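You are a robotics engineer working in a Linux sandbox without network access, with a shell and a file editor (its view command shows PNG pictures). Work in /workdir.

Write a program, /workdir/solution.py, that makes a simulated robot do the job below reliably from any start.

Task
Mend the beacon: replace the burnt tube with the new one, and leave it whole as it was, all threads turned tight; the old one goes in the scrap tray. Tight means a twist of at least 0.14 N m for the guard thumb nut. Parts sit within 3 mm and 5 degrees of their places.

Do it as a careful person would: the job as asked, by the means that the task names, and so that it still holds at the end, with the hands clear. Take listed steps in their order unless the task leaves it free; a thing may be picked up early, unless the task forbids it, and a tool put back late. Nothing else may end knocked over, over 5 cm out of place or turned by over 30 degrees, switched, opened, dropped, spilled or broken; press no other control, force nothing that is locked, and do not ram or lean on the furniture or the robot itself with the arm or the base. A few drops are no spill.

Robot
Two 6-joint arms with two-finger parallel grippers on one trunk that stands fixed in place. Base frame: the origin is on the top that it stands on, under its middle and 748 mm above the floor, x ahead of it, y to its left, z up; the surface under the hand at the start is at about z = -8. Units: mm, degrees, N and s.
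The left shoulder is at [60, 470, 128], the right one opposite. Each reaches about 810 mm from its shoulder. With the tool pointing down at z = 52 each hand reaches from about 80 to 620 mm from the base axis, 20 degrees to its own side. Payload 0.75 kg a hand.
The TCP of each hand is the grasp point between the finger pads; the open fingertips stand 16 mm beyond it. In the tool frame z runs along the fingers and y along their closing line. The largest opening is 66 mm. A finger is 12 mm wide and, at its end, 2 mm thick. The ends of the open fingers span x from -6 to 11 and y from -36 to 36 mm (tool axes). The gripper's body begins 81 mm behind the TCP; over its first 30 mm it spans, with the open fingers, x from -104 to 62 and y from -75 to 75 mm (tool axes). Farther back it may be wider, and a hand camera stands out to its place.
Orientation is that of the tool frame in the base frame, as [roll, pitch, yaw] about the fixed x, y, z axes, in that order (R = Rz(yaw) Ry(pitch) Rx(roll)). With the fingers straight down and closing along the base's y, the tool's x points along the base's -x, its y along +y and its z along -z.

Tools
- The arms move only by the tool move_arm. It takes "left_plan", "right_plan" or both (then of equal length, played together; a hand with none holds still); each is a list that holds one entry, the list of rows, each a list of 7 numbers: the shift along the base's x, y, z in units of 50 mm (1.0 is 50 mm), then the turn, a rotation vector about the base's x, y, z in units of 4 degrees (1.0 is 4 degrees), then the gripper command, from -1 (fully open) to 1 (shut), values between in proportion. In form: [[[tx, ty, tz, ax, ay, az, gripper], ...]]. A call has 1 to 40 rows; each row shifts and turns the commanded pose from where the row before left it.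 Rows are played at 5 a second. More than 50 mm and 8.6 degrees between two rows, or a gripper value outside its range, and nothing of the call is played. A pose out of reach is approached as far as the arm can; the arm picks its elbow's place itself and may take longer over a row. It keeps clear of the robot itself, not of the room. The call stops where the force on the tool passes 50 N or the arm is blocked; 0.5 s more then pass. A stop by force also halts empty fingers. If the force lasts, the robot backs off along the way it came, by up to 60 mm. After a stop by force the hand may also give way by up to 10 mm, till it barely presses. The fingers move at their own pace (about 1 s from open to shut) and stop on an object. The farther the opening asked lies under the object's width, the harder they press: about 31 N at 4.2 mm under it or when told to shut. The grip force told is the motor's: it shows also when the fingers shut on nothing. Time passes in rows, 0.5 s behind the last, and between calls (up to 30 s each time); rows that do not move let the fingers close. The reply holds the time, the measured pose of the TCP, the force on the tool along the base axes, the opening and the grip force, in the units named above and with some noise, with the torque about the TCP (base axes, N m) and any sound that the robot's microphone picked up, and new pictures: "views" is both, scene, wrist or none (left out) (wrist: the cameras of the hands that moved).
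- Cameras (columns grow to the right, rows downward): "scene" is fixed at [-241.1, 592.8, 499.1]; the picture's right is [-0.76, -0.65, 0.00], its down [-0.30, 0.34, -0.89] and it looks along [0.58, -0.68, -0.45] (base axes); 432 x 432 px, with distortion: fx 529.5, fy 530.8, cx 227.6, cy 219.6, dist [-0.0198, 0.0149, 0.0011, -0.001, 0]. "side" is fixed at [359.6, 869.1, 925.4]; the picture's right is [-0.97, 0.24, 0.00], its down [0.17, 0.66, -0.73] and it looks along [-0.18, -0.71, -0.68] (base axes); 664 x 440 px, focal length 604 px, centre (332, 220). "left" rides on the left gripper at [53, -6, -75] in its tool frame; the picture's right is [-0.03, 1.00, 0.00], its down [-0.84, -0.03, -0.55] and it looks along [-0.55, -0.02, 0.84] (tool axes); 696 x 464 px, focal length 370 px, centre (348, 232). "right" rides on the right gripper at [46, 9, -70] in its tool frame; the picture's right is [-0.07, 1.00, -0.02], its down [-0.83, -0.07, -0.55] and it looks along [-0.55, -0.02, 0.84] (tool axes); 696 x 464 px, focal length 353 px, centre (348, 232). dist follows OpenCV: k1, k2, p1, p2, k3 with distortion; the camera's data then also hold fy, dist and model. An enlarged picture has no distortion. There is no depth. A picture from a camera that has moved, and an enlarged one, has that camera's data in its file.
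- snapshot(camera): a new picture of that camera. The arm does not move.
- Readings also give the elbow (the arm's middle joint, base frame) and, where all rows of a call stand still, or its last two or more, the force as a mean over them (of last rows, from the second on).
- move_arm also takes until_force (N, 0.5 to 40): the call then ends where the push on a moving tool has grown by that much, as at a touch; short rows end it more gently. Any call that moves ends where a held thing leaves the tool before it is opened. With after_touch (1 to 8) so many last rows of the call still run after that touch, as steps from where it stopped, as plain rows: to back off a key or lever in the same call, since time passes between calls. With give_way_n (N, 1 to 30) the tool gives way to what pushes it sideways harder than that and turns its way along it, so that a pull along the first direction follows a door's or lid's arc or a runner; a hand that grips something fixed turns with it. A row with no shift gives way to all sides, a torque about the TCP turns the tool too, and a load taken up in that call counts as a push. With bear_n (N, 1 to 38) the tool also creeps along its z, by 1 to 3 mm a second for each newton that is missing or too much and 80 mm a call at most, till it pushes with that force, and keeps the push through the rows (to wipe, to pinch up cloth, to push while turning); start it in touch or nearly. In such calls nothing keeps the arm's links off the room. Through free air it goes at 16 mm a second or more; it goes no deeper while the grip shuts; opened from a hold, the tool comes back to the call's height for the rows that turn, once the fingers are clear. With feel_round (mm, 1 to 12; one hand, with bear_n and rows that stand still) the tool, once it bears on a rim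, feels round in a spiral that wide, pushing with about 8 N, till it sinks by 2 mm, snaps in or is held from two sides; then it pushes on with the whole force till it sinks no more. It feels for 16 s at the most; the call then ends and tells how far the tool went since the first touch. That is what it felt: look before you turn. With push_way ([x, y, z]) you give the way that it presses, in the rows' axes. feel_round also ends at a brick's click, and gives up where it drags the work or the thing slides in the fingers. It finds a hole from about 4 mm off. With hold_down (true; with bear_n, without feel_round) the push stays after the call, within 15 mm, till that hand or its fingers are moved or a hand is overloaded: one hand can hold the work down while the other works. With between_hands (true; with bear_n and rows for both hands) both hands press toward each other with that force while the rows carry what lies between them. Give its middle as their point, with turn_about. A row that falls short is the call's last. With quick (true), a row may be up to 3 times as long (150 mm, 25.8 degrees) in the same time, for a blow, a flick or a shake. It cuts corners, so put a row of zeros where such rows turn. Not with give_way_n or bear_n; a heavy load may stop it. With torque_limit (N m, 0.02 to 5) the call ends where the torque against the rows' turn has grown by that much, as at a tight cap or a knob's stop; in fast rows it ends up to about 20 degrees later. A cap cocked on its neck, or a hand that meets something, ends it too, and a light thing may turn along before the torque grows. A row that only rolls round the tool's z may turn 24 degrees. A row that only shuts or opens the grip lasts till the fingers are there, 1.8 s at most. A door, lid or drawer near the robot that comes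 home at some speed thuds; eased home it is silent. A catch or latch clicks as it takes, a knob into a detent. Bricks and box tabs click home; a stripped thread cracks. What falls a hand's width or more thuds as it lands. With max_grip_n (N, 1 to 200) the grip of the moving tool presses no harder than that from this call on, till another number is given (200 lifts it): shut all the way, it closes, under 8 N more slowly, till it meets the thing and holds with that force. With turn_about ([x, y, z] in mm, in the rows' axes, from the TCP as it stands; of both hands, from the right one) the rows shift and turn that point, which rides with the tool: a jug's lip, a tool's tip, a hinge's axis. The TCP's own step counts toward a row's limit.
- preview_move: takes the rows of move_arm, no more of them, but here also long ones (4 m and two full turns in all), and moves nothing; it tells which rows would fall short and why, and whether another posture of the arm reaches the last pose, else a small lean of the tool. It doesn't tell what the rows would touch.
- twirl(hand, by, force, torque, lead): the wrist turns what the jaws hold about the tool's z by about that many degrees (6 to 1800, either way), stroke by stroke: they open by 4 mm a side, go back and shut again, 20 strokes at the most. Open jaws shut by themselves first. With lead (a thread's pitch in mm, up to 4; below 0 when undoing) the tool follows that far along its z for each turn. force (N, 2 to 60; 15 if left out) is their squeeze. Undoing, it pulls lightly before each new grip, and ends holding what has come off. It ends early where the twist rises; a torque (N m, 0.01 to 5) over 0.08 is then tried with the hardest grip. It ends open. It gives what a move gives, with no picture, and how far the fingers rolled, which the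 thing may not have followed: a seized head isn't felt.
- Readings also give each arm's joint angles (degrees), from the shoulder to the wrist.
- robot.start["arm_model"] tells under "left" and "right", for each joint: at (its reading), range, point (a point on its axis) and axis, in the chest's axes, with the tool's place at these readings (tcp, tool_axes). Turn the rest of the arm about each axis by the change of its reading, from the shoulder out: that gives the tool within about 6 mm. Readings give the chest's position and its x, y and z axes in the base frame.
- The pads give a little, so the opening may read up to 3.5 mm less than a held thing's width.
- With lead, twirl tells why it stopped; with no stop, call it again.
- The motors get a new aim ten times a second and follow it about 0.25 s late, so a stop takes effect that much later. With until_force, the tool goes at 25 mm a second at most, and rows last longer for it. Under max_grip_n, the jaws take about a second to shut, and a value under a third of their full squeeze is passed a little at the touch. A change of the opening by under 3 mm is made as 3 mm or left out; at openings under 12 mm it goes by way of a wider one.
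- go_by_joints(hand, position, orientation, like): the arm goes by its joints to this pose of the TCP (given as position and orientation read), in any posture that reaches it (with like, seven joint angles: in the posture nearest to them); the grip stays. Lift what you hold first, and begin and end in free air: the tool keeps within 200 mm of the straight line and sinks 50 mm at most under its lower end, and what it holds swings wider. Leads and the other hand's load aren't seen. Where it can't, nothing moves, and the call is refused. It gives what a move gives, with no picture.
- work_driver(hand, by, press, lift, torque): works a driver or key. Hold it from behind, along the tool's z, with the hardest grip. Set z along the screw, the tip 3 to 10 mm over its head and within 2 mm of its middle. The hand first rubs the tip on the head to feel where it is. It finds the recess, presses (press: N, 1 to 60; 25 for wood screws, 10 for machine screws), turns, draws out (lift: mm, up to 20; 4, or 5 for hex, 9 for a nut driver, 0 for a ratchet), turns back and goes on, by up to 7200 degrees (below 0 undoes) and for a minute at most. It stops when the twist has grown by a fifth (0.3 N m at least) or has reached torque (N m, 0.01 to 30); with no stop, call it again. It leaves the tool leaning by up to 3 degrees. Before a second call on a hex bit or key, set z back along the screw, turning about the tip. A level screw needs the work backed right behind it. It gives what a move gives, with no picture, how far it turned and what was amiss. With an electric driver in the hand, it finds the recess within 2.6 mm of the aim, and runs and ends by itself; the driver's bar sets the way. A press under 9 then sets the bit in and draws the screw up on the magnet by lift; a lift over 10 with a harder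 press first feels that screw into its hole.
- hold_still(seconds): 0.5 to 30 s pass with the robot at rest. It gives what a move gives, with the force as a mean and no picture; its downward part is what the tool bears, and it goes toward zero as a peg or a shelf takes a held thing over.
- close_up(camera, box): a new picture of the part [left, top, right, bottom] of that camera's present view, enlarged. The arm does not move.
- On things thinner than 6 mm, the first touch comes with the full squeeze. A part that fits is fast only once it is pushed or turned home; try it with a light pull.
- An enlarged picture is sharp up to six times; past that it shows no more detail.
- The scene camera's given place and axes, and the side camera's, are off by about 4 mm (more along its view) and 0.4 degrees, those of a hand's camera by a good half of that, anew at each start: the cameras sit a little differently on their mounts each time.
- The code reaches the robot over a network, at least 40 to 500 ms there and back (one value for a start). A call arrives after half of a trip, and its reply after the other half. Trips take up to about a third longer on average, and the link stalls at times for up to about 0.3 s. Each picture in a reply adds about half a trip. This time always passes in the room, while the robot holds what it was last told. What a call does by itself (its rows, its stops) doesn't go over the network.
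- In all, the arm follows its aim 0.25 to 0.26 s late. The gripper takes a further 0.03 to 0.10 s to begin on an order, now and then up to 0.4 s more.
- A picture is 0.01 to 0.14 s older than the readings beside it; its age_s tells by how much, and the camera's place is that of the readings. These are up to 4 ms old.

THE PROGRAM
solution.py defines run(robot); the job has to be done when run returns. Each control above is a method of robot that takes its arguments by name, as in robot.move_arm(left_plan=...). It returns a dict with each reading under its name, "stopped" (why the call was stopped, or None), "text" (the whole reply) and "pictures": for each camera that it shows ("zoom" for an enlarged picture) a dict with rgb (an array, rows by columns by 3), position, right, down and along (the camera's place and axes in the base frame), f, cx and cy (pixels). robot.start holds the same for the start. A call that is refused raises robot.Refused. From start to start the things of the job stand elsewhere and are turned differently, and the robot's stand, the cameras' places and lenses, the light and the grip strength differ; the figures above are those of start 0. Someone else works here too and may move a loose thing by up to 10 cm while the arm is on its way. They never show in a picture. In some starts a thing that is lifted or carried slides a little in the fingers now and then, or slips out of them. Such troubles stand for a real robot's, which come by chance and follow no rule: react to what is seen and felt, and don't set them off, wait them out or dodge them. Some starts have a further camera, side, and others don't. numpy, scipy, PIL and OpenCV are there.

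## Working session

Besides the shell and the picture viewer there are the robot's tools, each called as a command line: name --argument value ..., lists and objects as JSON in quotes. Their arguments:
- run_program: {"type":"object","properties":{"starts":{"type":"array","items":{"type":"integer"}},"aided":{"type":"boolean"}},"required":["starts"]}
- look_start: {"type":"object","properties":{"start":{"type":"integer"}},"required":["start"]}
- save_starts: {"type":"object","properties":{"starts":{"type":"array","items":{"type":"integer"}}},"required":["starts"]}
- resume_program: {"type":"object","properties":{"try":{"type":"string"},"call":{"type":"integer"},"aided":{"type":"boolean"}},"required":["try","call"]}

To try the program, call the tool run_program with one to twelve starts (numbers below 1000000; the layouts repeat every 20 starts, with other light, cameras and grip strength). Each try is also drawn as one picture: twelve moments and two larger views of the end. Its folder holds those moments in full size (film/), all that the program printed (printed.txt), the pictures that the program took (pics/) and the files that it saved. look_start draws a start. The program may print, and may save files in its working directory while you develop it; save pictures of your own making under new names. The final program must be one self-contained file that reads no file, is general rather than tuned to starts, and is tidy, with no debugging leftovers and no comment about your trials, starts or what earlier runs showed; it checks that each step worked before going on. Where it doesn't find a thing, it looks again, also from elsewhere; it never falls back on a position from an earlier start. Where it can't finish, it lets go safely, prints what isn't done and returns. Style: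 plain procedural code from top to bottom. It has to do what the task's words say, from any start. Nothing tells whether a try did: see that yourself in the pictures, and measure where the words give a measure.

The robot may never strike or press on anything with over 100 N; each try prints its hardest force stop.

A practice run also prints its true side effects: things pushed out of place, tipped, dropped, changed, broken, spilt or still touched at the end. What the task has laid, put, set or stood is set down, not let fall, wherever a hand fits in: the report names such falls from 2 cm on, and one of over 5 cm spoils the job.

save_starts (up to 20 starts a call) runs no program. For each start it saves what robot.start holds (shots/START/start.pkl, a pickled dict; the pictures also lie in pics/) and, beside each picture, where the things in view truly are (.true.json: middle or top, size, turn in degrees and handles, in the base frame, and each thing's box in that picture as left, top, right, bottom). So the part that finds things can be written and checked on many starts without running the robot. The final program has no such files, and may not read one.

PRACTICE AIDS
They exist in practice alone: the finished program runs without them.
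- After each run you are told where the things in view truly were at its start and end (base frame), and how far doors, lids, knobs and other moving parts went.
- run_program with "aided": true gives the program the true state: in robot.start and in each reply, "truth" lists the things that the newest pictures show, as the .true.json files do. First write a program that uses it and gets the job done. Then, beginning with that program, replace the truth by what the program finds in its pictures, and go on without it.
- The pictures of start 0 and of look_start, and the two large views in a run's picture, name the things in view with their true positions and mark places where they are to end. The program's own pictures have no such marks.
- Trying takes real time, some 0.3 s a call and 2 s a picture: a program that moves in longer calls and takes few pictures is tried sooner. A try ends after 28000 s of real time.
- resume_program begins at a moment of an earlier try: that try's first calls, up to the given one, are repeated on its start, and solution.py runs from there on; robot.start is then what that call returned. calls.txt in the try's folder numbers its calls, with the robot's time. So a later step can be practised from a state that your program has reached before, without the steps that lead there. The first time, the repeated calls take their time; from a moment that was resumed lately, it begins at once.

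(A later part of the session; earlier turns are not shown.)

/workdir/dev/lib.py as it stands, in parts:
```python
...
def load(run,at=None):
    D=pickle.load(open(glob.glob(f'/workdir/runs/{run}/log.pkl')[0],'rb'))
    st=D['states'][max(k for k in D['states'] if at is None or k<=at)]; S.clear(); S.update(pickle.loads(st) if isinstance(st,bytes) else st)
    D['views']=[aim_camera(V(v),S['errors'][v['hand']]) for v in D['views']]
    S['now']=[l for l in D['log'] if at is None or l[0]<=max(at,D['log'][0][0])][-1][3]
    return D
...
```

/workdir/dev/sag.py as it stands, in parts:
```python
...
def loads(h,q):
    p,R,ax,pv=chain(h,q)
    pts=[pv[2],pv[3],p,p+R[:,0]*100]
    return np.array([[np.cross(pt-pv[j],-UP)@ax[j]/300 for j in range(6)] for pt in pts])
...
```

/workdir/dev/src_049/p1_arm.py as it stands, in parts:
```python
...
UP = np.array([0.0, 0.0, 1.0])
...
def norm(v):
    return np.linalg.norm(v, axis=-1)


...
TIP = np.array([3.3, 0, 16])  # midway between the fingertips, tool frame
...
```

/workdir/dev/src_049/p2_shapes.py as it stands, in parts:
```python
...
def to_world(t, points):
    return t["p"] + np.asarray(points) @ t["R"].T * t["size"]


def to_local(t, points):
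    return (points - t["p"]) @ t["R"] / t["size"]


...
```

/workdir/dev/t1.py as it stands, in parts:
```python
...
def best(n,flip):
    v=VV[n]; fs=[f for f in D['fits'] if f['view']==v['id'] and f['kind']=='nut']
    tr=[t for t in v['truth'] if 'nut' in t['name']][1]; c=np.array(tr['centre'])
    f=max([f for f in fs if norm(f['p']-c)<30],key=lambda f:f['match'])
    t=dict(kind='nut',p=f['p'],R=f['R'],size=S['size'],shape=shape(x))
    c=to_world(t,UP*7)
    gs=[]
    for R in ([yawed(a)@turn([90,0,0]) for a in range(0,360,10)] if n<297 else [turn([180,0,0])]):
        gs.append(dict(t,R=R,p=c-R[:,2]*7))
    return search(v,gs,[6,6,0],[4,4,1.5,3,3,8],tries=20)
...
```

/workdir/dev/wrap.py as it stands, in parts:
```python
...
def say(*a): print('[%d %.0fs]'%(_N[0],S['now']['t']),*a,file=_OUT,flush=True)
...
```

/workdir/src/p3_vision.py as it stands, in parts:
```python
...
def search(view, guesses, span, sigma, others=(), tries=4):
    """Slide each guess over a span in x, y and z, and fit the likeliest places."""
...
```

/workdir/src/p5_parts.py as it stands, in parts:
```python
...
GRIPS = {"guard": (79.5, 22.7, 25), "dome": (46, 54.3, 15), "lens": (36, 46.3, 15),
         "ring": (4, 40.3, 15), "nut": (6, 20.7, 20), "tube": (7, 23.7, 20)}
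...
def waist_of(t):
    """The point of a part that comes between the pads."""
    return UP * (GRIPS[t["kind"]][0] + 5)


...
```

View /workdir/dev/t.png

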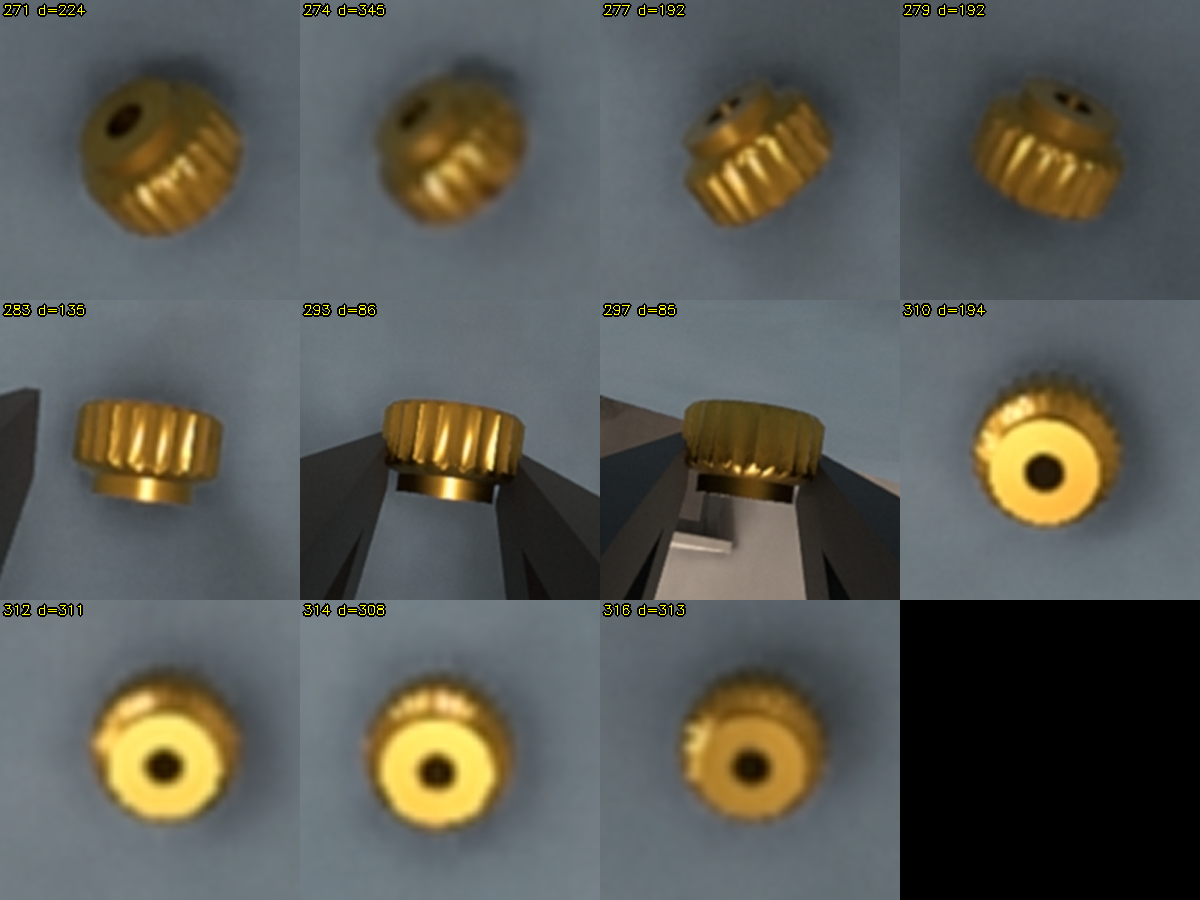

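```bash
cd /workdir && python - <<'E'
s=open('dev/t1.py').read()
s=s.replace("f=max([f for f in fs if norm(f['p']-c)<30],key=lambda f:f['match'])","f=max([f for f in fs if norm(f['p']-c)<30],key=lambda f:f['match'],default=dict(p=c-UP*7,R=np.eye(3)))")
open('dev/t1.py','w').write(s)
E
python dev/t1.py
```

```text
0.9804669917948777 -4.7146872236122235
{271: (np.float64(0.77), 90, np.float64(10.8)), 277: (np.float64(0.7), 90, np.float64(10.5)), 279: (np.float64(0.75), 90, np.float64(11.1)), 283: (np.float64(0.81), 89, np.float64(10.9)), 293: (np.float64(0.78), 89, np.float64(33.2)), 297: (np.float64(0.86), 172, np.float64(36.9)), 310: (np.float64(0.75), 180, np.float64(13.5)), 312: (np.float64(0.7), 179, np.float64(16.9))}
[ 7.55  4.5   8.8   5.2  10.35 12.8   9.65 13.3   2.8 ] -5.640480204785783
{271: (np.float64(0.78), 90, np.float64(10.9)), 277: (np.float64(0.73), 90, np.float64(10.6)), 279: (np.float64(0.82), 90, np.float64(11.1)), 283: (np.float64(0.83), 88, np.float64(10.9)), 293: (np.float64(0.77), 89, np.float64(33.1)), 297: (np.float64(0.87), 172, np.float64(36.9)), 310: (np.float64(0.76), 179, np.float64(13.5)), 312: (np.float64(0.73), 179, np.float64(16.9))}
[ 7.55  4.8   9.1   5.05 10.35 12.8   9.65 13.3   2.65] -5.809911010987989
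{271: (np.float64(0.82), 90, np.float64(10.9)), 277: (np.float64(0.76), 89, np.float64(10.6)), 279: (np.float64(0.84), 89, np.float64(11.1)), 283: (np.float64(0.85), 88, np.float64(10.9)), 293: (np.float64(0.87), 89, np.float64(33.0)), 297: (np.float64(0.83), 172, np.float64(37.0)), 310: (np.float64(0.76), 179, np.float64(13.5)), 312: (np.float64(0.69), 178, np.float64(16.9))}
[ 7.55  4.95  8.8   5.05 10.35 12.65  9.65 13.3   2.65] -5.821593205828963
{271: (np.float64(0.83), 90, np.float64(10.9)), 277: (np.float64(0.78), 89, np.float64(10.7)), 279: (np.float64(0.84), 89, np.float64(11.1)), 283: (np.float64(0.83), 88, np.float64(10.9)), 293: (np.float64(0.88), 89, np.float64(33.0)), 297: (np.float64(0.82), 172, np.float64(37.0)), 310: (np.float64(0.75), 179, np.float64(13.5)), 312: (np.float64(0.7), 178, np.float64(16.8))}
[ 7.55  4.95  9.1   4.9  10.35 12.65  9.65 13.3   2.65] -5.837838238632313
{271: (np.float64(0.83), 90, np.float64(11.0)), 277: (np.float64(0.78), 89, np.float64(10.7)), 279: (np.float64(0.85), 89, np.float64(11.1)), 283: (np.float64(0.86), 88, np.float64(10.9)), 293: (np.float64(0.87), 89, np.float64(33.0)), 297: (np.float64(0.84), 172, np.float64(37.0)), 310: (np.float64(0.77), 179, np.float64(13.5)), 312: (np.float64(0.71), 177, np.float64(16.8))}
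[ 7.55  5.25  8.8   4.75 10.35 12.65  9.65 13.3   2.65] -6.151152711206585
```

View /workdir/dev/t.png

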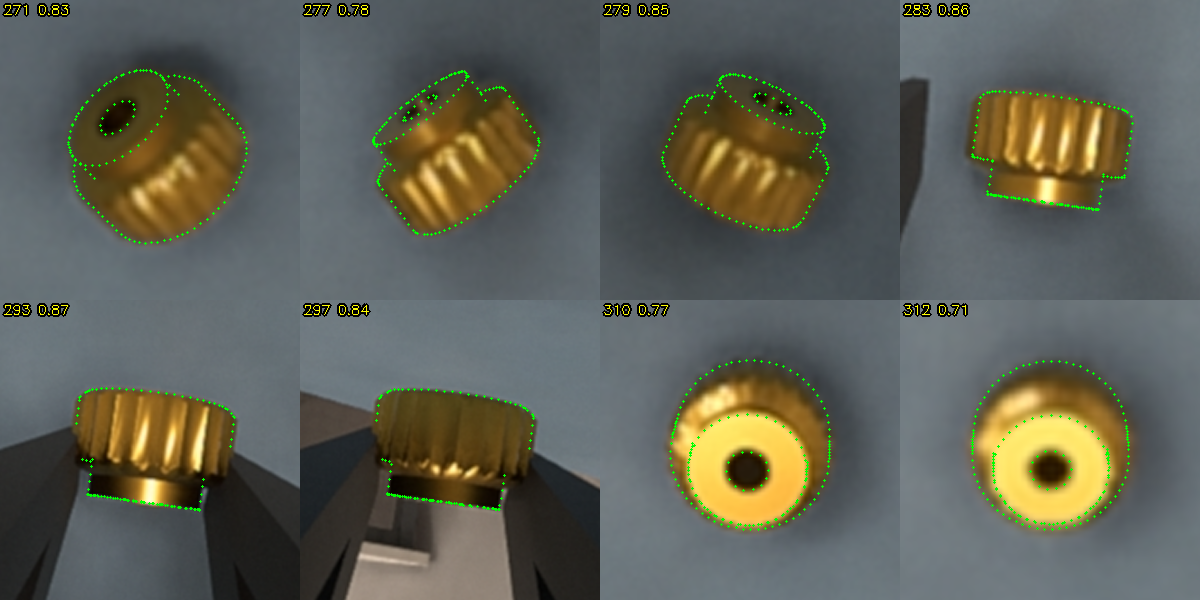

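```bash
cd /workdir && python - <<'E'
import glob,re,collections,numpy as np
M=collections.defaultdict(list)
for f in glob.glob('runs/04[46]_*/say.txt')+glob.glob('runs/05*/say.txt'):
    for l in open(f):
        m=re.search(r'sight_on_beacon\(\w+ (\w+) .*-> (None|<.* m ([\d.]+)>)',l)
        if m: M[m[1]].append((float(m[3]) if m[3] else 0,f.split('/')[1]))
for k,v in M.items():
    v.sort(); print(k,len(v),[(a,b[4:].replace('start','')) for a,b in v[:22]],np.percentile([a for a,_ in v],[25,50]))
E
cat dev/so.py; grep -H "left the tool" runs/0[345]*/say.txt | grep -v "045_\|pop" | cut -c1-90
```

```text
nut 261 [(0, '104'), (0.52, '107'), (0.52, '107'), (0.52, '107'), (0.53, '107'), (0.53, '107'), (0.6, '116'), (0.61, '79'), (0.61, '112'), (0.62, '110'), (0.63, '76'), (0.63, '85'), (0.64, '110'), (0.64, '116'), (0.65, '112'), (0.66, '110'), (0.67, '84'), (0.67, '119'), (0.67, '119'), (0.68, '29'), (0.68, '69'), (0.68, '79')] [0.83 0.88]
guard 87 [(0, '32'), (0.67, '79'), (0.67, '84'), (0.67, '84'), (0.68, '70'), (0.69, '60'), (0.69, '97'), (0.69, '119'), (0.7, '69'), (0.7, '77'), (0.7, '116'), (0.7, '118'), (0.71, '79'), (0.71, '82'), (0.71, '91'), (0.72, '31'), (0.72, '60'), (0.72, '70'), (0.72, '76'), (0.72, '83'), (0.72, '86'), (0.72, '103')] [0.72 0.74]
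dome 87 [(0.77, '112'), (0.78, '119'), (0.79, '50'), (0.79, '79'), (0.79, '85'), (0.79, '119'), (0.8, '33'), (0.8, '33'), (0.8, '50'), (0.8, '60'), (0.8, '79'), (0.8, '101'), (0.8, '109'), (0.81, '32'), (0.81, '70'), (0.81, '72'), (0.81, '110'), (0.81, '110'), (0.82, '32'), (0.82, '40'), (0.82, '70'), (0.82, '101')] [0.825 0.87 ]
lens 87 [(0.79, '40'), (0.82, '40'), (0.82, '69'), (0.82, '84'), (0.84, '84'), (0.85, '44'), (0.85, '98'), (0.86, '44'), (0.86, '83'), (0.87, '50'), (0.87, '50'), (0.88, '31'), (0.88, '98'), (0.89, '32'), (0.89, '60'), (0.89, '67'), (0.89, '83'), (0.89, '91'), (0.89, '109'), (0.9, '31'), (0.9, '76'), (0.9, '112')] [0.9  0.94]
ring 88 [(0.63, '84'), (0.64, '84'), (0.65, '116'), (0.66, '86'), (0.68, '31'), (0.68, '82'), (0.68, '110'), (0.68, '119'), (0.69, '61'), (0.69, '91'), (0.69, '115'), (0.7, '61'), (0.71, '32'), (0.71, '40'), (0.71, '112'), (0.71, '116'), (0.71, '82'), (0.72, '60'), (0.72, '66'), (0.72, '67'), (0.72, '81'), (0.72, '83')] [0.72  0.755]
tube 43 [(0.73, '69'), (0.75, '83'), (0.78, '67'), (0.79, '112'), (0.79, '82'), (0.8, '82'), (0.8, '84'), (0.8, '119'), (0.81, '28'), (0.82, '72'), (0.82, '86'), (0.82, '110'), (0.83, '81'), (0.83, '101'), (0.84, '32'), (0.84, '33'), (0.84, '44'), (0.84, '60'), (0.84, '61'), (0.84, '77'), (0.84, '97'), (0.84, '103')] [0.82 0.84]
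"""so.py RUNPREFIX..: lost holds"""
exec(open('/workdir/dev/lib.py').read())
for pre in sys.argv[1:]:
  for r in sorted(glob.glob('/workdir/runs/%s_*'%pre)):
    D=pickle.load(open(r+'/log.pkl','rb')); out=[]
    for i,(n,c,k,now) in enumerate(D['log']):
        st=D['states'].get(n-1); 
        if isinstance(st,bytes): st=pickle.loads(st)
        if not st: continue
        for h,t in st.get('held',{}).items():
            if now[h+'_width']<0.6*GRIPS[t['kind']][1] or 'left the tool' in (now['stopped'] or ''):
                out.append((n,t['name'],now[h+'_width'],now[h+'_position'],D['log'][i-1][3][h+'_position']))
    print(r.split('/')[-1],out)
runs/031_start1/say.txt:[143 221s]   !  stopped in row 4 (right hand): the held thing left
runs/031_start1/say.txt:[143 221s] d 0 [256.62 -78.7   56.68] F [0.8, 2.0, 0.8] [-0.06, 0.
runs/031_start1/say.txt:[157 237s]   !  stopped in row 3 (right hand): the held thing left
runs/031_start1/say.txt:[178 279s]   !  stopped in row 11 (right hand): the held thing lef
runs/031_start1/say.txt:[183 284s]   !  stopped in row 4 (right hand): the held thing left
runs/031_start1/say.txt:[231 392s]   !  stopped in row 21 (right hand): the held thing lef
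runs/032_start1/say.txt:[290 486s]   !  stopped in row 3 (right hand): the held thing left
runs/033_start1/say.txt:[85 169s]   !  stopped in row 27 (right hand): the held thing left
runs/033_start1/say.txt:[109 248s]   !  stopped in row 9 (right hand): the held thing left
runs/034_start10/say.txt:[151 277s]   !  stopped in row 15 (left hand): the held thing lef
runs/034_start10/say.txt:[179 362s]   !  stopped in row 3 (left hand): the held thing left
runs/034_start10/say.txt:[255 518s]   !  stopped in row 15 (left hand): the held thing lef
runs/034_start12/say.txt:[123 224s]   !  stopped in row 15 (left hand): the held thing lef
runs/034_start12/say.txt:[135 252s]   !  stopped in row 3 (left hand): the held thing left
runs/034_start12/say.txt:[218 401s]   !  stopped in row 33 (left hand): the held thing lef
runs/034_start12/say.txt:[227 418s]   !  stopped in row 15 (left hand): the held thing lef
runs/034_start12/say.txt:[244 459s]   !  stopped in row 3 (left hand): the held thing left
runs/034_start13/say.txt:[150 278s]   !  stopped in row 9 (left hand): the held thing left
runs/034_start13/say.txt:[157 286s]   !  stopped in row 3 (left hand): the held thing left
runs/034_start13/say.txt:[171 323s]   !  stopped in row 3 (left hand): the held thing left
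runs/034_start13/say.txt:[268 574s]   !  stopped in row 21 (left hand): the held thing lef
runs/034_start13/say.txt:[280 617s]   !  stopped in row 3 (left hand): the held thing left
runs/034_start13/say.txt:[881 1414s]   !  stopped in row 33 (left hand): the held thing le
runs/034_start15/say.txt:[181 376s]   !  stopped in row 3 (right hand): the held thing lef
runs/034_start15/say.txt:[197 426s]   !  stopped in row 33 (right hand): the held thing le
runs/034_start15/say.txt:[220 484s]   !  stopped in row 3 (right hand): the held thing lef
runs/034_start17/say.txt:[139 331s]   !  stopped in row 33 (right hand): the held thing le
runs/034_start17/say.txt:[884 1467s]   !  stopped in row 3 (right hand): the held thing le
runs/034_start18/say.txt:[183 375s]   !  stopped in row 21 (right hand): the held thing le
runs/034_start18/say.txt:[192 391s]   !  stopped in row 21 (right hand): the held thing le
runs/034_start18/say.txt:[207 446s]   !  stopped in row 3 (right hand): the held thing lef
runs/034_start18/say.txt:[222 495s]   !  stopped in row 3 (right hand): the held thing lef
runs/034_start18/say.txt:[319 735s]   !  stopped in row 9 (left hand): the held thing left
runs/034_start18/say.txt:[890 1504s]   !  stopped in row 21 (right hand): the held thing l
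runs/034_start18/say.txt:[916 1635s]   !  stopped in row 33 (right hand): the held thing l
runs/034_start19/say.txt:[255 549s]   !  stopped in row 15 (left hand): the held thing lef
runs/034_start6/say.txt:[223 490s]   !  stopped in row 3 (left hand): the held thing left 
runs/034_start6/say.txt:[1022 1571s]   !  stopped in row 15 (left hand): the held thing le
runs/034_start7/say.txt:[232 499s]   !  stopped in row 3 (left hand): the held thing left 
runs/034_start7/say.txt:[250 549s]   !  stopped in row 3 (left hand): the held thing left 
runs/034_start7/say.txt:[261 560s]   !  stopped in row 3 (left hand): the held thing left 
runs/034_start7/say.txt:[268 577s]   !  stopped in row 3 (left hand): the held thing left 
runs/034_start7/say.txt:[274 583s]   !  stopped in row 3 (left hand): the held thing left 
runs/034_start8/say.txt:[113 201s]   !  stopped in row 15 (left hand): the held thing left
runs/034_start8/say.txt:[208 432s]   !  stopped in row 3 (left hand): the held thing left 
runs/034_start8/say.txt:[236 547s]   !  stopped in row 3 (left hand): the held thing left 
runs/034_start9/say.txt:[141 227s]   !  stopped in row 33 (right hand): the held thing lef
runs/034_start9/say.txt:[151 247s]   !  stopped in row 3 (right hand): the held thing left
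runs/034_start9/say.txt:[168 315s]   !  stopped in row 3 (right hand): the held thing left
runs/034_start9/say.txt:[982 1423s]   !  stopped in row 3 (left hand): the held thing left
runs/036_start20/say.txt:[225 544s]   !  stopped in row 3 (left hand): the held thing left
runs/036_start21/say.txt:[144 229s]   !  stopped in row 21 (right hand): the held thing le
runs/036_start21/say.txt:[257 519s]   !  stopped in row 15 (right hand): the held thing le
runs/036_start21/say.txt:[967 1389s]   !  stopped in row 21 (right hand): the held thing l
runs/036_start22/say.txt:[241 473s]   !  stopped in row 33 (left hand): the held thing lef
runs/036_start22/say.txt:[254 507s]   !  stopped in row 15 (left hand): the held thing lef
runs/036_start22/say.txt:[267 536s]   !  stopped in row 3 (left hand): the held thing left
runs/036_start22/say.txt:[1021 1583s]   !  stopped in row 3 (left hand): the held thing le
runs/036_start23/say.txt:[211 421s]   !  stopped in row 33 (left hand): the held thing lef
runs/036_start23/say.txt:[224 457s]   !  stopped in row 3 (left hand): the held thing left
runs/036_start23/say.txt:[235 484s]   !  stopped in row 3 (left hand): the held thing left
runs/036_start24/say.txt:[167 335s]   !  stopped in row 3 (left hand): the held thing left
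runs/036_start24/say.txt:[175 350s]   !  stopped in row 3 (left hand): the held thing left
runs/036_start24/say.txt:[183 368s]   !  stopped in row 15 (left hand): the held thing lef
runs/036_start24/say.txt:[191 396s]   !  stopped in row 33 (left hand): the held thing lef
runs/036_start24/say.txt:[201 412s]   !  stopped in row 3 (left hand): the held thing left
runs/036_start24/say.txt:[207 423s]   !  stopped in row 27 (left hand): the held thing lef
runs/036_start24/say.txt:[215 439s]   !  stopped in row 3 (left hand): the held thing left
runs/036_start24/say.txt:[224 452s]   !  stopped in row 15 (left hand): the held thing lef
runs/036_start24/say.txt:[233 468s]   !  stopped in row 3 (left hand): the held thing left
runs/036_start24/say.txt:[323 663s]   !  stopped in row 21 (left hand): the held thing lef
runs/036_start24/say.txt:[332 686s]   !  stopped in row 21 (left hand): the held thing lef
runs/036_start24/say.txt:[353 728s]   !  stopped in row 3 (left hand): the held thing left
runs/036_start27/say.txt:[129 265s]   !  stopped in row 21 (right hand): the held thing le
runs/036_start27/say.txt:[144 315s]   !  stopped in row 3 (right hand): the held thing lef
runs/036_start27/say.txt:[242 482s]   !  stopped in row 3 (left hand): the held thing left
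runs/036_start27/say.txt:[916 1439s]   !  stopped in row 9 (right hand): the held thing le
runs/036_start34/say.txt:[250 505s]   !  stopped in row 15 (left hand): the held thing lef
runs/036_start34/say.txt:[982 1433s]   !  stopped in row 27 (left hand): the held thing le
runs/036_start34/say.txt:[992 1450s]   !  stopped in row 3 (left hand): the held thing lef
runs/036_start34/say.txt:[1002 1485s]   !  stopped in row 27 (left hand): the held thing l
runs/036_start35/say.txt:[172 331s]   !  stopped in row 15 (right hand): the held thing le
runs/036_start35/say.txt:[179 344s]   !  stopped in row 27 (right hand): the held thing le
runs/036_start35/say.txt:[193 386s]   !  stopped in row 15 (right hand): the held thing le
runs/036_start35/say.txt:[272 490s]   !  stopped in row 21 (left hand): the held thing lef
runs/036_start35/say.txt:[300 591s]   !  stopped in row 3 (left hand): the held thing left
runs/036_start35/say.txt:[990 1325s]   !  stopped in row 15 (right hand): the held thing l
runs/036_start35/say.txt:[1018 1437s]   !  stopped in row 3 (right hand): the held thing l
runs/036_start35/say.txt:[1141 1666s]   !  stopped in row 33 (left hand): the held thing l
runs/036_start36/say.txt:[163 317s]   !  stopped in row 3 (left hand): the held thing left
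runs/036_start36/say.txt:[269 552s]   !  stopped in row 15 (left hand): the held thing lef
runs/036_start36/say.txt:[276 567s]   !  stopped in row 3 (left hand): the held thing left
runs/036_start36/say.txt:[338 646s]   !  stopped in row 2 (left hand): the held thing left
runs/036_start38/say.txt:[154 292s]   !  stopped in row 15 (right hand): the held thing le
runs/036_start38/say.txt:[161 311s]   !  stopped in row 3 (right hand): the held thing lef
runs/036_start38/say.txt:[168 329s]   !  stopped in row 3 (right hand): the held thing lef
runs/036_start38/say.txt:[182 366s]   !  stopped in row 3 (right hand): the held thing lef
runs/036_start38/say.txt:[210 455s]   !  stopped in row 3 (right hand): the held thing lef
runs/036_start38/say.txt:[218 464s]   !  stopped in row 3 (right hand): the held thing lef
runs/036_start38/say.txt:[301 648s]   !  stopped in row 21 (left hand): the held thing lef
runs/036_start38/say.txt:[326 751s]   !  stopped in row 33 (left hand): the held thing lef
runs/036_start38/say.txt:[921 1573s]   !  stopped in row 15 (right hand): the held thing l
runs/036_start38/say.txt:[936 1617s]   !  stopped in row 3 (right hand): the held thing le
runs/044_start28/say.txt:[120 205s]   !  stopped in row 15 (left hand): the held thing lef
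runs/044_start28/say.txt:[242 473s]   !  stopped in row 3 (left hand): the held thing left
runs/044_start28/say.txt:[932 1321s]   !  stopped in row 9 (left hand): the held thing lef
runs/044_start29/say.txt:[139 271s]   !  stopped in row 21 (right hand): the held thing le
runs/044_start29/say.txt:[153 301s]   !  stopped in row 15 (right hand): the held thing le
runs/044_start29/say.txt:[162 312s]   !  stopped in row 3 (right hand): the held thing lef
runs/044_start29/say.txt:[179 351s]   !  stopped in row 3 (right hand): the held thing lef
runs/044_start29/say.txt:[193 392s]   !  stopped in row 15 (right hand): the held thing le
runs/044_start29/say.txt:[303 623s]   !  stopped in row 15 (left hand): the held thing lef
runs/044_start32/say.txt:[136 248s]   !  stopped in row 3 (left hand): the held thing left
runs/044_start32/say.txt:[239 442s]   !  stopped in row 33 (left hand): the held thing lef
runs/044_start32/say.txt:[246 458s]   !  stopped in row 33 (left hand): the held thing lef
runs/044_start32/say.txt:[262 492s]   !  stopped in row 3 (left hand): the held thing left
runs/044_start32/say.txt:[285 550s]   !  stopped in row 27 (left hand): the held thing lef
runs/044_start32/say.txt:[828 1176s]   !  stopped in row 5 (left hand): the held thing lef
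runs/044_start33/say.txt:[159 340s]   !  stopped in row 33 (left hand): the held thing lef
runs/044_start33/say.txt:[168 367s]   !  stopped in row 21 (left hand): the held thing lef
runs/044_start33/say.txt:[175 376s]   !  stopped in row 3 (left hand): the held thing left
runs/044_start33/say.txt:[182 385s]   !  stopped in row 3 (left hand): the held thing left
runs/044_start33/say.txt:[285 619s]   !  stopped in row 3 (left hand): the held thing left
runs/044_start33/say.txt:[311 699s]   !  stopped in row 3 (left hand): the held thing left
runs/044_start33/say.txt:[1242 2221s]   !  stopped in row 21 (left hand): the held thing l
runs/044_start37/say.txt:[956 1391s]   !  stopped in row 3 (right hand): the held thing le
runs/044_start39/say.txt:[282 624s]   !  stopped in row 21 (left hand): the held thing lef
runs/044_start39/say.txt:[290 634s]   !  stopped in row 3 (left hand): the held thing left
runs/044_start40/say.txt:[229 455s]   !  stopped in row 3 (left hand): the held thing left
runs/044_start40/say.txt:[258 520s]   !  stopped in row 3 (left hand): the held thing left
runs/044_start44/say.txt:[267 476s]   !  stopped in row 9 (left hand): the held thing left
runs/044_start44/say.txt:[277 499s]   !  stopped in row 21 (left hand): the held thing lef
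runs/044_start44/say.txt:[309 578s]   !  stopped in row 9 (left hand): the held thing left
runs/044_start44/say.txt:[324 596s]   !  stopped in row 3 (left hand): the held thing left
runs/044_start44/say.txt:[955 1370s]   !  stopped in row 21 (left hand): the held thing le
runs/044_start44/say.txt:[961 1384s]   !  stopped in row 27 (left hand): the held thing le
runs/044_start58/say.txt:[154 243s]   !  stopped in row 3 (right hand): the held thing lef
runs/044_start58/say.txt:[209 378s]   !  stopped in row 3 (right hand): the held thing lef
runs/044_start58/say.txt:[346 590s]   !  stopped in row 15 (left hand): the held thing lef
runs/044_start58/say.txt:[364 643s]   !  stopped in row 33 (left hand): the held thing lef
runs/044_start58/say.txt:[373 657s]   !  stopped in row 27 (left hand): the held thing lef
runs/044_start58/say.txt:[1078 1428s]   !  stopped in row 21 (right hand): the held thing 
runs/044_start58/say.txt:[1091 1448s]   !  stopped in row 3 (right hand): the held thing l
runs/044_start58/say.txt:[1106 1482s]   !  stopped in row 15 (right hand): the held thing 
runs/044_start58/say.txt:[1127 1532s]   !  stopped in row 27 (right hand): the held thing 
runs/046_start60/say.txt:[226 432s]   !  stopped in row 27 (left hand): the held thing lef
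runs/046_start60/say.txt:[237 454s]   !  stopped in row 15 (left hand): the held thing lef
runs/046_start60/say.txt:[273 529s]   !  stopped in row 3 (left hand): the held thing left
runs/046_start61/say.txt:[189 285s]   !  stopped in row 9 (right hand): the held thing lef
runs/046_start61/say.txt:[215 353s]   !  stopped in row 15 (right hand): the held thing le
runs/046_start61/say.txt:[225 369s]   !  stopped in row 3 (right hand): the held thing lef
runs/046_start61/say.txt:[984 1298s]   !  stopped in row 9 (right hand): the held thing le
runs/046_start62/say.txt:[240 422s]   !  stopped in row 21 (left hand): the held thing lef
runs/046_start62/say.txt:[281 554s]   !  stopped in row 15 (left hand): the held thing lef
runs/046_start62/say.txt:[577 959s]   !  stopped in row 1 (right hand): the held thing lef
runs/046_start66/say.txt:[228 465s]   !  stopped in row 21 (left hand): the held thing lef
runs/046_start66/say.txt:[937 1520s]   !  stopped in row 8 (right hand): the held thing le
runs/046_start67/say.txt:[148 317s]   !  stopped in row 3 (right hand): the held thing lef
runs/046_start67/say.txt:[166 359s]   !  stopped in row 27 (right hand): the held thing le
runs/046_start67/say.txt:[246 483s]   !  stopped in row 3 (left hand): the held thing left
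runs/046_start69/say.txt:[170 300s]   !  stopped in row 27 (right hand): the held thing le
runs/046_start69/say.txt:[192 346s]   !  stopped in row 3 (right hand): the held thing lef
runs/046_start69/say.txt:[199 352s]   !  stopped in row 3 (right hand): the held thing lef
runs/046_start69/say.txt:[305 531s]   !  stopped in row 9 (left hand): the held thing left
runs/046_start69/say.txt:[318 554s]   !  stopped in row 9 (left hand): the held thing left
runs/046_start69/say.txt:[325 560s]   !  stopped in row 3 (left hand): the held thing left
runs/046_start69/say.txt:[332 568s]   !  stopped in row 3 (left hand): the held thing left
runs/046_start69/say.txt:[338 573s]   !  stopped in row 3 (left hand): the held thing left
runs/046_start69/say.txt:[378 656s]   !  stopped in row 4 (left hand): the held thing left
runs/046_start69/say.txt:[408 691s]   !  stopped in row 9 (left hand): the held thing left
runs/046_start69/say.txt:[1268 1843s]   !  stopped in row 3 (left hand): the held thing le
runs/046_start69/say.txt:[1276 1854s]   !  stopped in row 15 (left hand): the held thing l
runs/046_start69/say.txt:[1285 1862s]   !  stopped in row 3 (left hand): the held thing le
runs/046_start70/say.txt:[163 278s]   !  stopped in row 21 (left hand): the held thing lef
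runs/046_start70/say.txt:[273 478s]   !  stopped in row 27 (left hand): the held thing lef
runs/046_start70/say.txt:[913 1254s]   !  stopped in row 3 (left hand): the held thing lef
runs/046_start70/say.txt:[919 1268s]   !  stopped in row 27 (left hand): the held thing le
runs/046_start72/say.txt:[218 408s]   !  stopped in row 21 (left hand): the held thing lef
runs/046_start72/say.txt:[251 482s]   !  stopped in row 3 (left hand): the held thing left
runs/046_start72/say.txt:[284 574s]   !  stopped in row 27 (left hand): the held thing lef
runs/046_start75/say.txt:[254 548s]   !  stopped in row 3 (right hand): the held thing lef
runs/046_start75/say.txt:[327 672s]   !  stopped in row 21 (left hand): the held thing lef
runs/046_start76/say.txt:[1166 2065s]   !  stopped in row 15 (left hand): the held thing l
runs/046_start76/say.txt:[1176 2088s]   !  stopped in row 3 (left hand): the held thing le
runs/046_start76/say.txt:[1186 2110s]   !  stopped in row 3 (left hand): the held thing le
runs/046_start76/say.txt:[1204 2154s]   !  stopped in row 9 (left hand): the held thing le
runs/046_start77/say.txt:[883 1493s]   !  stopped in row 3 (right hand): the held thing le
runs/046_start79/say.txt:[260 504s]   !  stopped in row 3 (left hand): the held thing left
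runs/046_start79/say.txt:[297 604s]   !  stopped in row 33 (left hand): the held thing lef
runs/046_start79/say.txt:[892 1298s]   !  stopped in row 3 (left hand): the held thing lef
runs/046_start79/say.txt:[908 1348s]   !  stopped in row 21 (left hand): the held thing le
runs/050_start81/say.txt:[314 493s]   !  stopped in row 9 (right hand): the held thing lef
runs/050_start81/say.txt:[339 542s]   !  stopped in row 3 (right hand): the held thing lef
runs/050_start81/say.txt:[442 745s]   !  stopped in row 3 (right hand): the held thing lef
runs/050_start82/say.txt:[250 462s]   !  stopped in row 21 (left hand): the held thing lef
runs/050_start82/say.txt:[264 503s]   !  stopped in row 27 (left hand): the held thing lef
runs/050_start82/say.txt:[271 510s]   !  stopped in row 3 (left hand): the held thing left
runs/050_start83/say.txt:[255 470s]   !  stopped in row 3 (left hand): the held thing left
runs/050_start84/say.txt:[144 292s]   !  stopped in row 27 (left hand): the held thing lef
runs/050_start84/say.txt:[158 321s]   !  stopped in row 33 (left hand): the held thing lef
runs/050_start84/say.txt:[251 490s]   !  stopped in row 33 (left hand): the held thing lef
runs/050_start84/say.txt:[273 550s]   !  stopped in row 27 (left hand): the held thing lef
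runs/050_start85/say.txt:[164 272s]   !  stopped in row 27 (left hand): the held thing lef
runs/050_start85/say.txt:[180 305s]   !  stopped in row 15 (left hand): the held thing lef
runs/050_start86/say.txt:[286 544s]   !  stopped in row 3 (left hand): the held thing left
runs/050_start88/say.txt:[149 342s]   !  stopped in row 33 (left hand): the held thing lef
runs/050_start88/say.txt:[272 640s]   !  stopped in row 21 (left hand): the held thing lef
runs/050_start91/say.txt:[1016 1510s]   !  stopped in row 33 (left hand): the held thing l
runs/050_start91/say.txt:[1035 1551s]   !  stopped in row 15 (left hand): the held thing l
runs/050_start93/say.txt:[145 222s]   !  stopped in row 9 (left hand): the held thing left
runs/050_start93/say.txt:[157 243s]   !  stopped in row 3 (left hand): the held thing left
runs/050_start93/say.txt:[198 339s]   !  stopped in row 27 (left hand): the held thing lef
runs/050_start93/say.txt:[207 354s]   !  stopped in row 3 (left hand): the held thing left
runs/050_start93/say.txt:[222 383s]   !  stopped in row 3 (left hand): the held thing left
runs/050_start93/say.txt:[334 601s]   !  stopped in row 33 (left hand): the held thing lef
runs/050_start93/say.txt:[963 1277s]   !  stopped in row 21 (left hand): the held thing le
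runs/050_start93/say.txt:[993 1372s]   !  stopped in row 21 (left hand): the held thing le
runs/050_start93/say.txt:[1006 1400s]   !  stopped in row 21 (left hand): the held thing l
runs/050_start94/say.txt:[150 236s]   !  stopped in row 3 (left hand): the held thing left
runs/050_start94/say.txt:[166 267s]   !  stopped in row 9 (left hand): the held thing left
runs/050_start94/say.txt:[320 610s]   !  stopped in row 21 (left hand): the held thing lef
runs/050_start97/say.txt:[911 1251s]   !  stopped in row 3 (right hand): the held thing le
runs/050_start97/say.txt:[1136 1610s]   !  stopped in row 27 (left hand): the held thing l
runs/050_start97/say.txt:[1142 1622s]   !  stopped in row 21 (left hand): the held thing l
runs/050_start97/say.txt:[1149 1634s]   !  stopped in row 21 (left hand): the held thing l
runs/050_start97/say.txt:[1176 1717s]   !  stopped in row 9 (left hand): the held thing le
runs/050_start98/say.txt:[173 343s]   !  stopped in row 3 (right hand): the held thing lef
runs/050_start98/say.txt:[299 634s]   !  stopped in row 33 (left hand): the held thing lef
runs/050_start98/say.txt:[1182 2006s]   !  stopped in row 3 (left hand): the held thing le
runs/050_start98/say.txt:[1201 2048s]   !  stopped in row 9 (left hand): the held thing le
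runs/051_start101/say.txt:[936 1254s]   !  stopped in row 3 (right hand): the held thing l
runs/051_start101/say.txt:[943 1268s]   !  stopped in row 27 (right hand): the held thing 
runs/051_start101/say.txt:[955 1297s]   !  stopped in row 3 (right hand): the held thing l
runs/051_start103/say.txt:[224 393s]   !  stopped in row 3 (left hand): the held thing lef
runs/051_start103/say.txt:[234 417s]   !  stopped in row 27 (left hand): the held thing le
runs/051_start103/say.txt:[855 1097s]   !  stopped in row 27 (right hand): the held thing 
runs/051_start104/say.txt:[166 302s]   !  stopped in row 3 (left hand): the held thing lef
runs/051_start104/say.txt:[189 363s]   !  stopped in row 3 (left hand): the held thing lef
runs/051_start104/say.txt:[204 401s]   !  stopped in row 9 (left hand): the held thing lef
runs/051_start104/say.txt:[221 449s]   !  stopped in row 33 (left hand): the held thing le
runs/051_start104/say.txt:[262 524s]   ! thud stopped in row 5 (left hand): the held thing
runs/051_start107/say.txt:[111 174s]   !  stopped in row 21 (right hand): the held thing l
runs/051_start107/say.txt:[189 356s]   !  stopped in row 4 (right hand): the held thing le
runs/051_start109/say.txt:[142 259s]   !  stopped in row 3 (right hand): the held thing le
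runs/051_start109/say.txt:[149 268s]   !  stopped in row 3 (right hand): the held thing le
runs/051_start109/say.txt:[272 534s]   !  stopped in row 21 (left hand): the held thing le
runs/051_start109/say.txt:[290 589s]   !  stopped in row 27 (left hand): the held thing le
runs/051_start109/say.txt:[304 626s]   !  stopped in row 3 (left hand): the held thing lef
runs/051_start110/say.txt:[1133 1844s]   !  stopped in row 27 (left hand): the held thing 
runs/051_start110/say.txt:[1141 1853s]   !  stopped in row 3 (left hand): the held thing l
runs/051_start110/say.txt:[1152 1878s]   !  stopped in row 33 (left hand): the held thing 
runs/051_start112/say.txt:[215 401s]   !  stopped in row 3 (left hand): the held thing lef
runs/051_start112/say.txt:[268 542s]   !  stopped in row 3 (left hand): the held thing lef
runs/051_start115/say.txt:[147 271s]   !  stopped in row 3 (right hand): the held thing le
runs/051_start115/say.txt:[164 314s]   !  stopped in row 3 (right hand): the held thing le
runs/051_start115/say.txt:[276 552s]   !  stopped in row 3 (left hand): the held thing lef
runs/051_start116/say.txt:[160 274s]   !  stopped in row 21 (left hand): the held thing le
runs/051_start116/say.txt:[268 480s]   !  stopped in row 3 (left hand): the held thing lef
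runs/051_start116/say.txt:[912 1254s]   !  stopped in row 15 (left hand): the held thing l
runs/051_start118/say.txt:[163 275s]   !  stopped in row 27 (right hand): the held thing l
runs/051_start118/say.txt:[176 301s]   !  stopped in row 15 (right hand): the held thing l
runs/051_start118/say.txt:[195 338s]   !  stopped in row 3 (right hand): the held thing le
runs/051_start118/say.txt:[338 680s]   !  stopped in row 3 (left hand): the held thing lef
runs/051_start118/say.txt:[345 687s]   !  stopped in row 3 (left hand): the held thing lef
runs/051_start82/say.txt:[255 477s]   !  stopped in row 33 (left hand): the held thing lef
```

```bash
cd /workdir && cat > dev/t2.py <<'E'
exec(open('/workdir/dev/lib.py').read())
for r in sorted(glob.glob('/workdir/runs/04[46]_*')+glob.glob('/workdir/runs/05[01]_*')):
    D=pickle.load(open(r+'/log.pkl','rb')); out=[]; prev={}; tips=[]
    L={l[0]:l for l in D['log']}
    for n in sorted(D['states']):
        st=D['states'][n]
        if isinstance(st,bytes): st=pickle.loads(st)
        held=st.get('held',{})
        for h,t in held.items():
            if h in prev and prev[h]['name']==t['name']:
                a,b=to_world(prev[h],waist_of(t)),to_world(t,waist_of(t)); ang=np.degrees(norm(prev[h]['R'][:,2]-t['R'][:,2]))
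                if norm(a-b)>3 or ang>5: out.append('%d %s %s %.0f'%(n,t['kind'],(b-a).round(0),ang))
            if n+1 in L and L[n+1][3][h+'_width']<0.6*GRIPS[t['kind']][1]: out.append('%d LOST %s tipz %.1f'%(n+1,t['kind'],to_local(t,TIP)[2]))
        prev=held
    if out: print(r.split('/')[-1][4:],out)
E
python dev/t2.py | cut -c1-330
```

```text
start28 ['528 tube [-0. -0.  1.] 5']
start29 ['577 tube [-2. -0.  4.] 12', '627 tube [0. 1. 1.] 5']
start31 ['521 tube [ 0. -0. -1.] 7', '830 nut [-2.  0.  3.] 0']
start32 ['531 tube [-1.  0.  0.] 7', '828 LOST guard tipz 78.7']
start37 ['480 tube [-2.  0.  5.] 5']
start40 ['534 tube [-1. -0.  1.] 7', '537 tube [-2. -0.  4.] 6']
start44 ['544 tube [-0.  1.  1.] 5']
start50 ['868 nut [ 1. -1. -2.] 11']
start60 ['564 tube [-5. -0.  0.] 13', '782 dome [-0. -0. -0.] 7']
start67 ['208 nut [-1.  0.  7.] 2', '568 tube [-1.  0.  2.] 7', '571 tube [-1. -0.  4.] 11', '691 ring [0. 2. 3.] 2', '702 ring [-1. -2. -4.] 1']
start69 ['378 LOST nut tipz 2.7', '661 tube [-3. -0.  2.] 13', '821 lens [-0.  1.  8.] 1']
start75 ['829 dome [ 0. -1.  0.] 7']
start76 ['547 tube [-4.  0.  3.] 12']
start77 ['488 tube [-3. -1.  4.] 10', '491 tube [ 2. -0. -3.] 6', '1033 nut [-1. -1.  4.] 0', '1051 nut [ 3.  1. -5.] 14', '1055 nut [-1.  0.  1.] 11']
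start79 ['204 nut [ 0. -0.  5.] 0', '531 tube [-3.  0.  4.] 12']
start81 ['508 guard [-1. -0.  9.] 1']
start82 ['509 tube [ 0. -3. -1.] 1']
start83 ['476 tube [-2.  0.  3.] 11']
start84 ['551 tube [-1.  0.  1.] 6']
start93 ['584 tube [-1. -0.  3.] 3']
start94 ['98 tube [-2. -0.  2.] 6', '556 tube [-0.  0.  0.] 12', '818 dome [ 1.  0. -0.] 6']
start97 ['711 dome [-1. -0.  4.] 1']
start104 ['67 tube [-1. -1.  1.] 5', '262 LOST nut tipz 8.4']
start107 ['189 LOST nut tipz 6.1']
start109 ['546 tube [-3.  0.  4.] 13']
start112 ['499 tube [-1. -0.  0.] 5']
start116 ['524 tube [-2. -1.  4.] 13']
start118 ['911 nut [-0. -0.  5.] 1', '1106 nut [-4. -0.  3.] 2']
start82 ['518 tube [-1. -3. -2.] 0']
```

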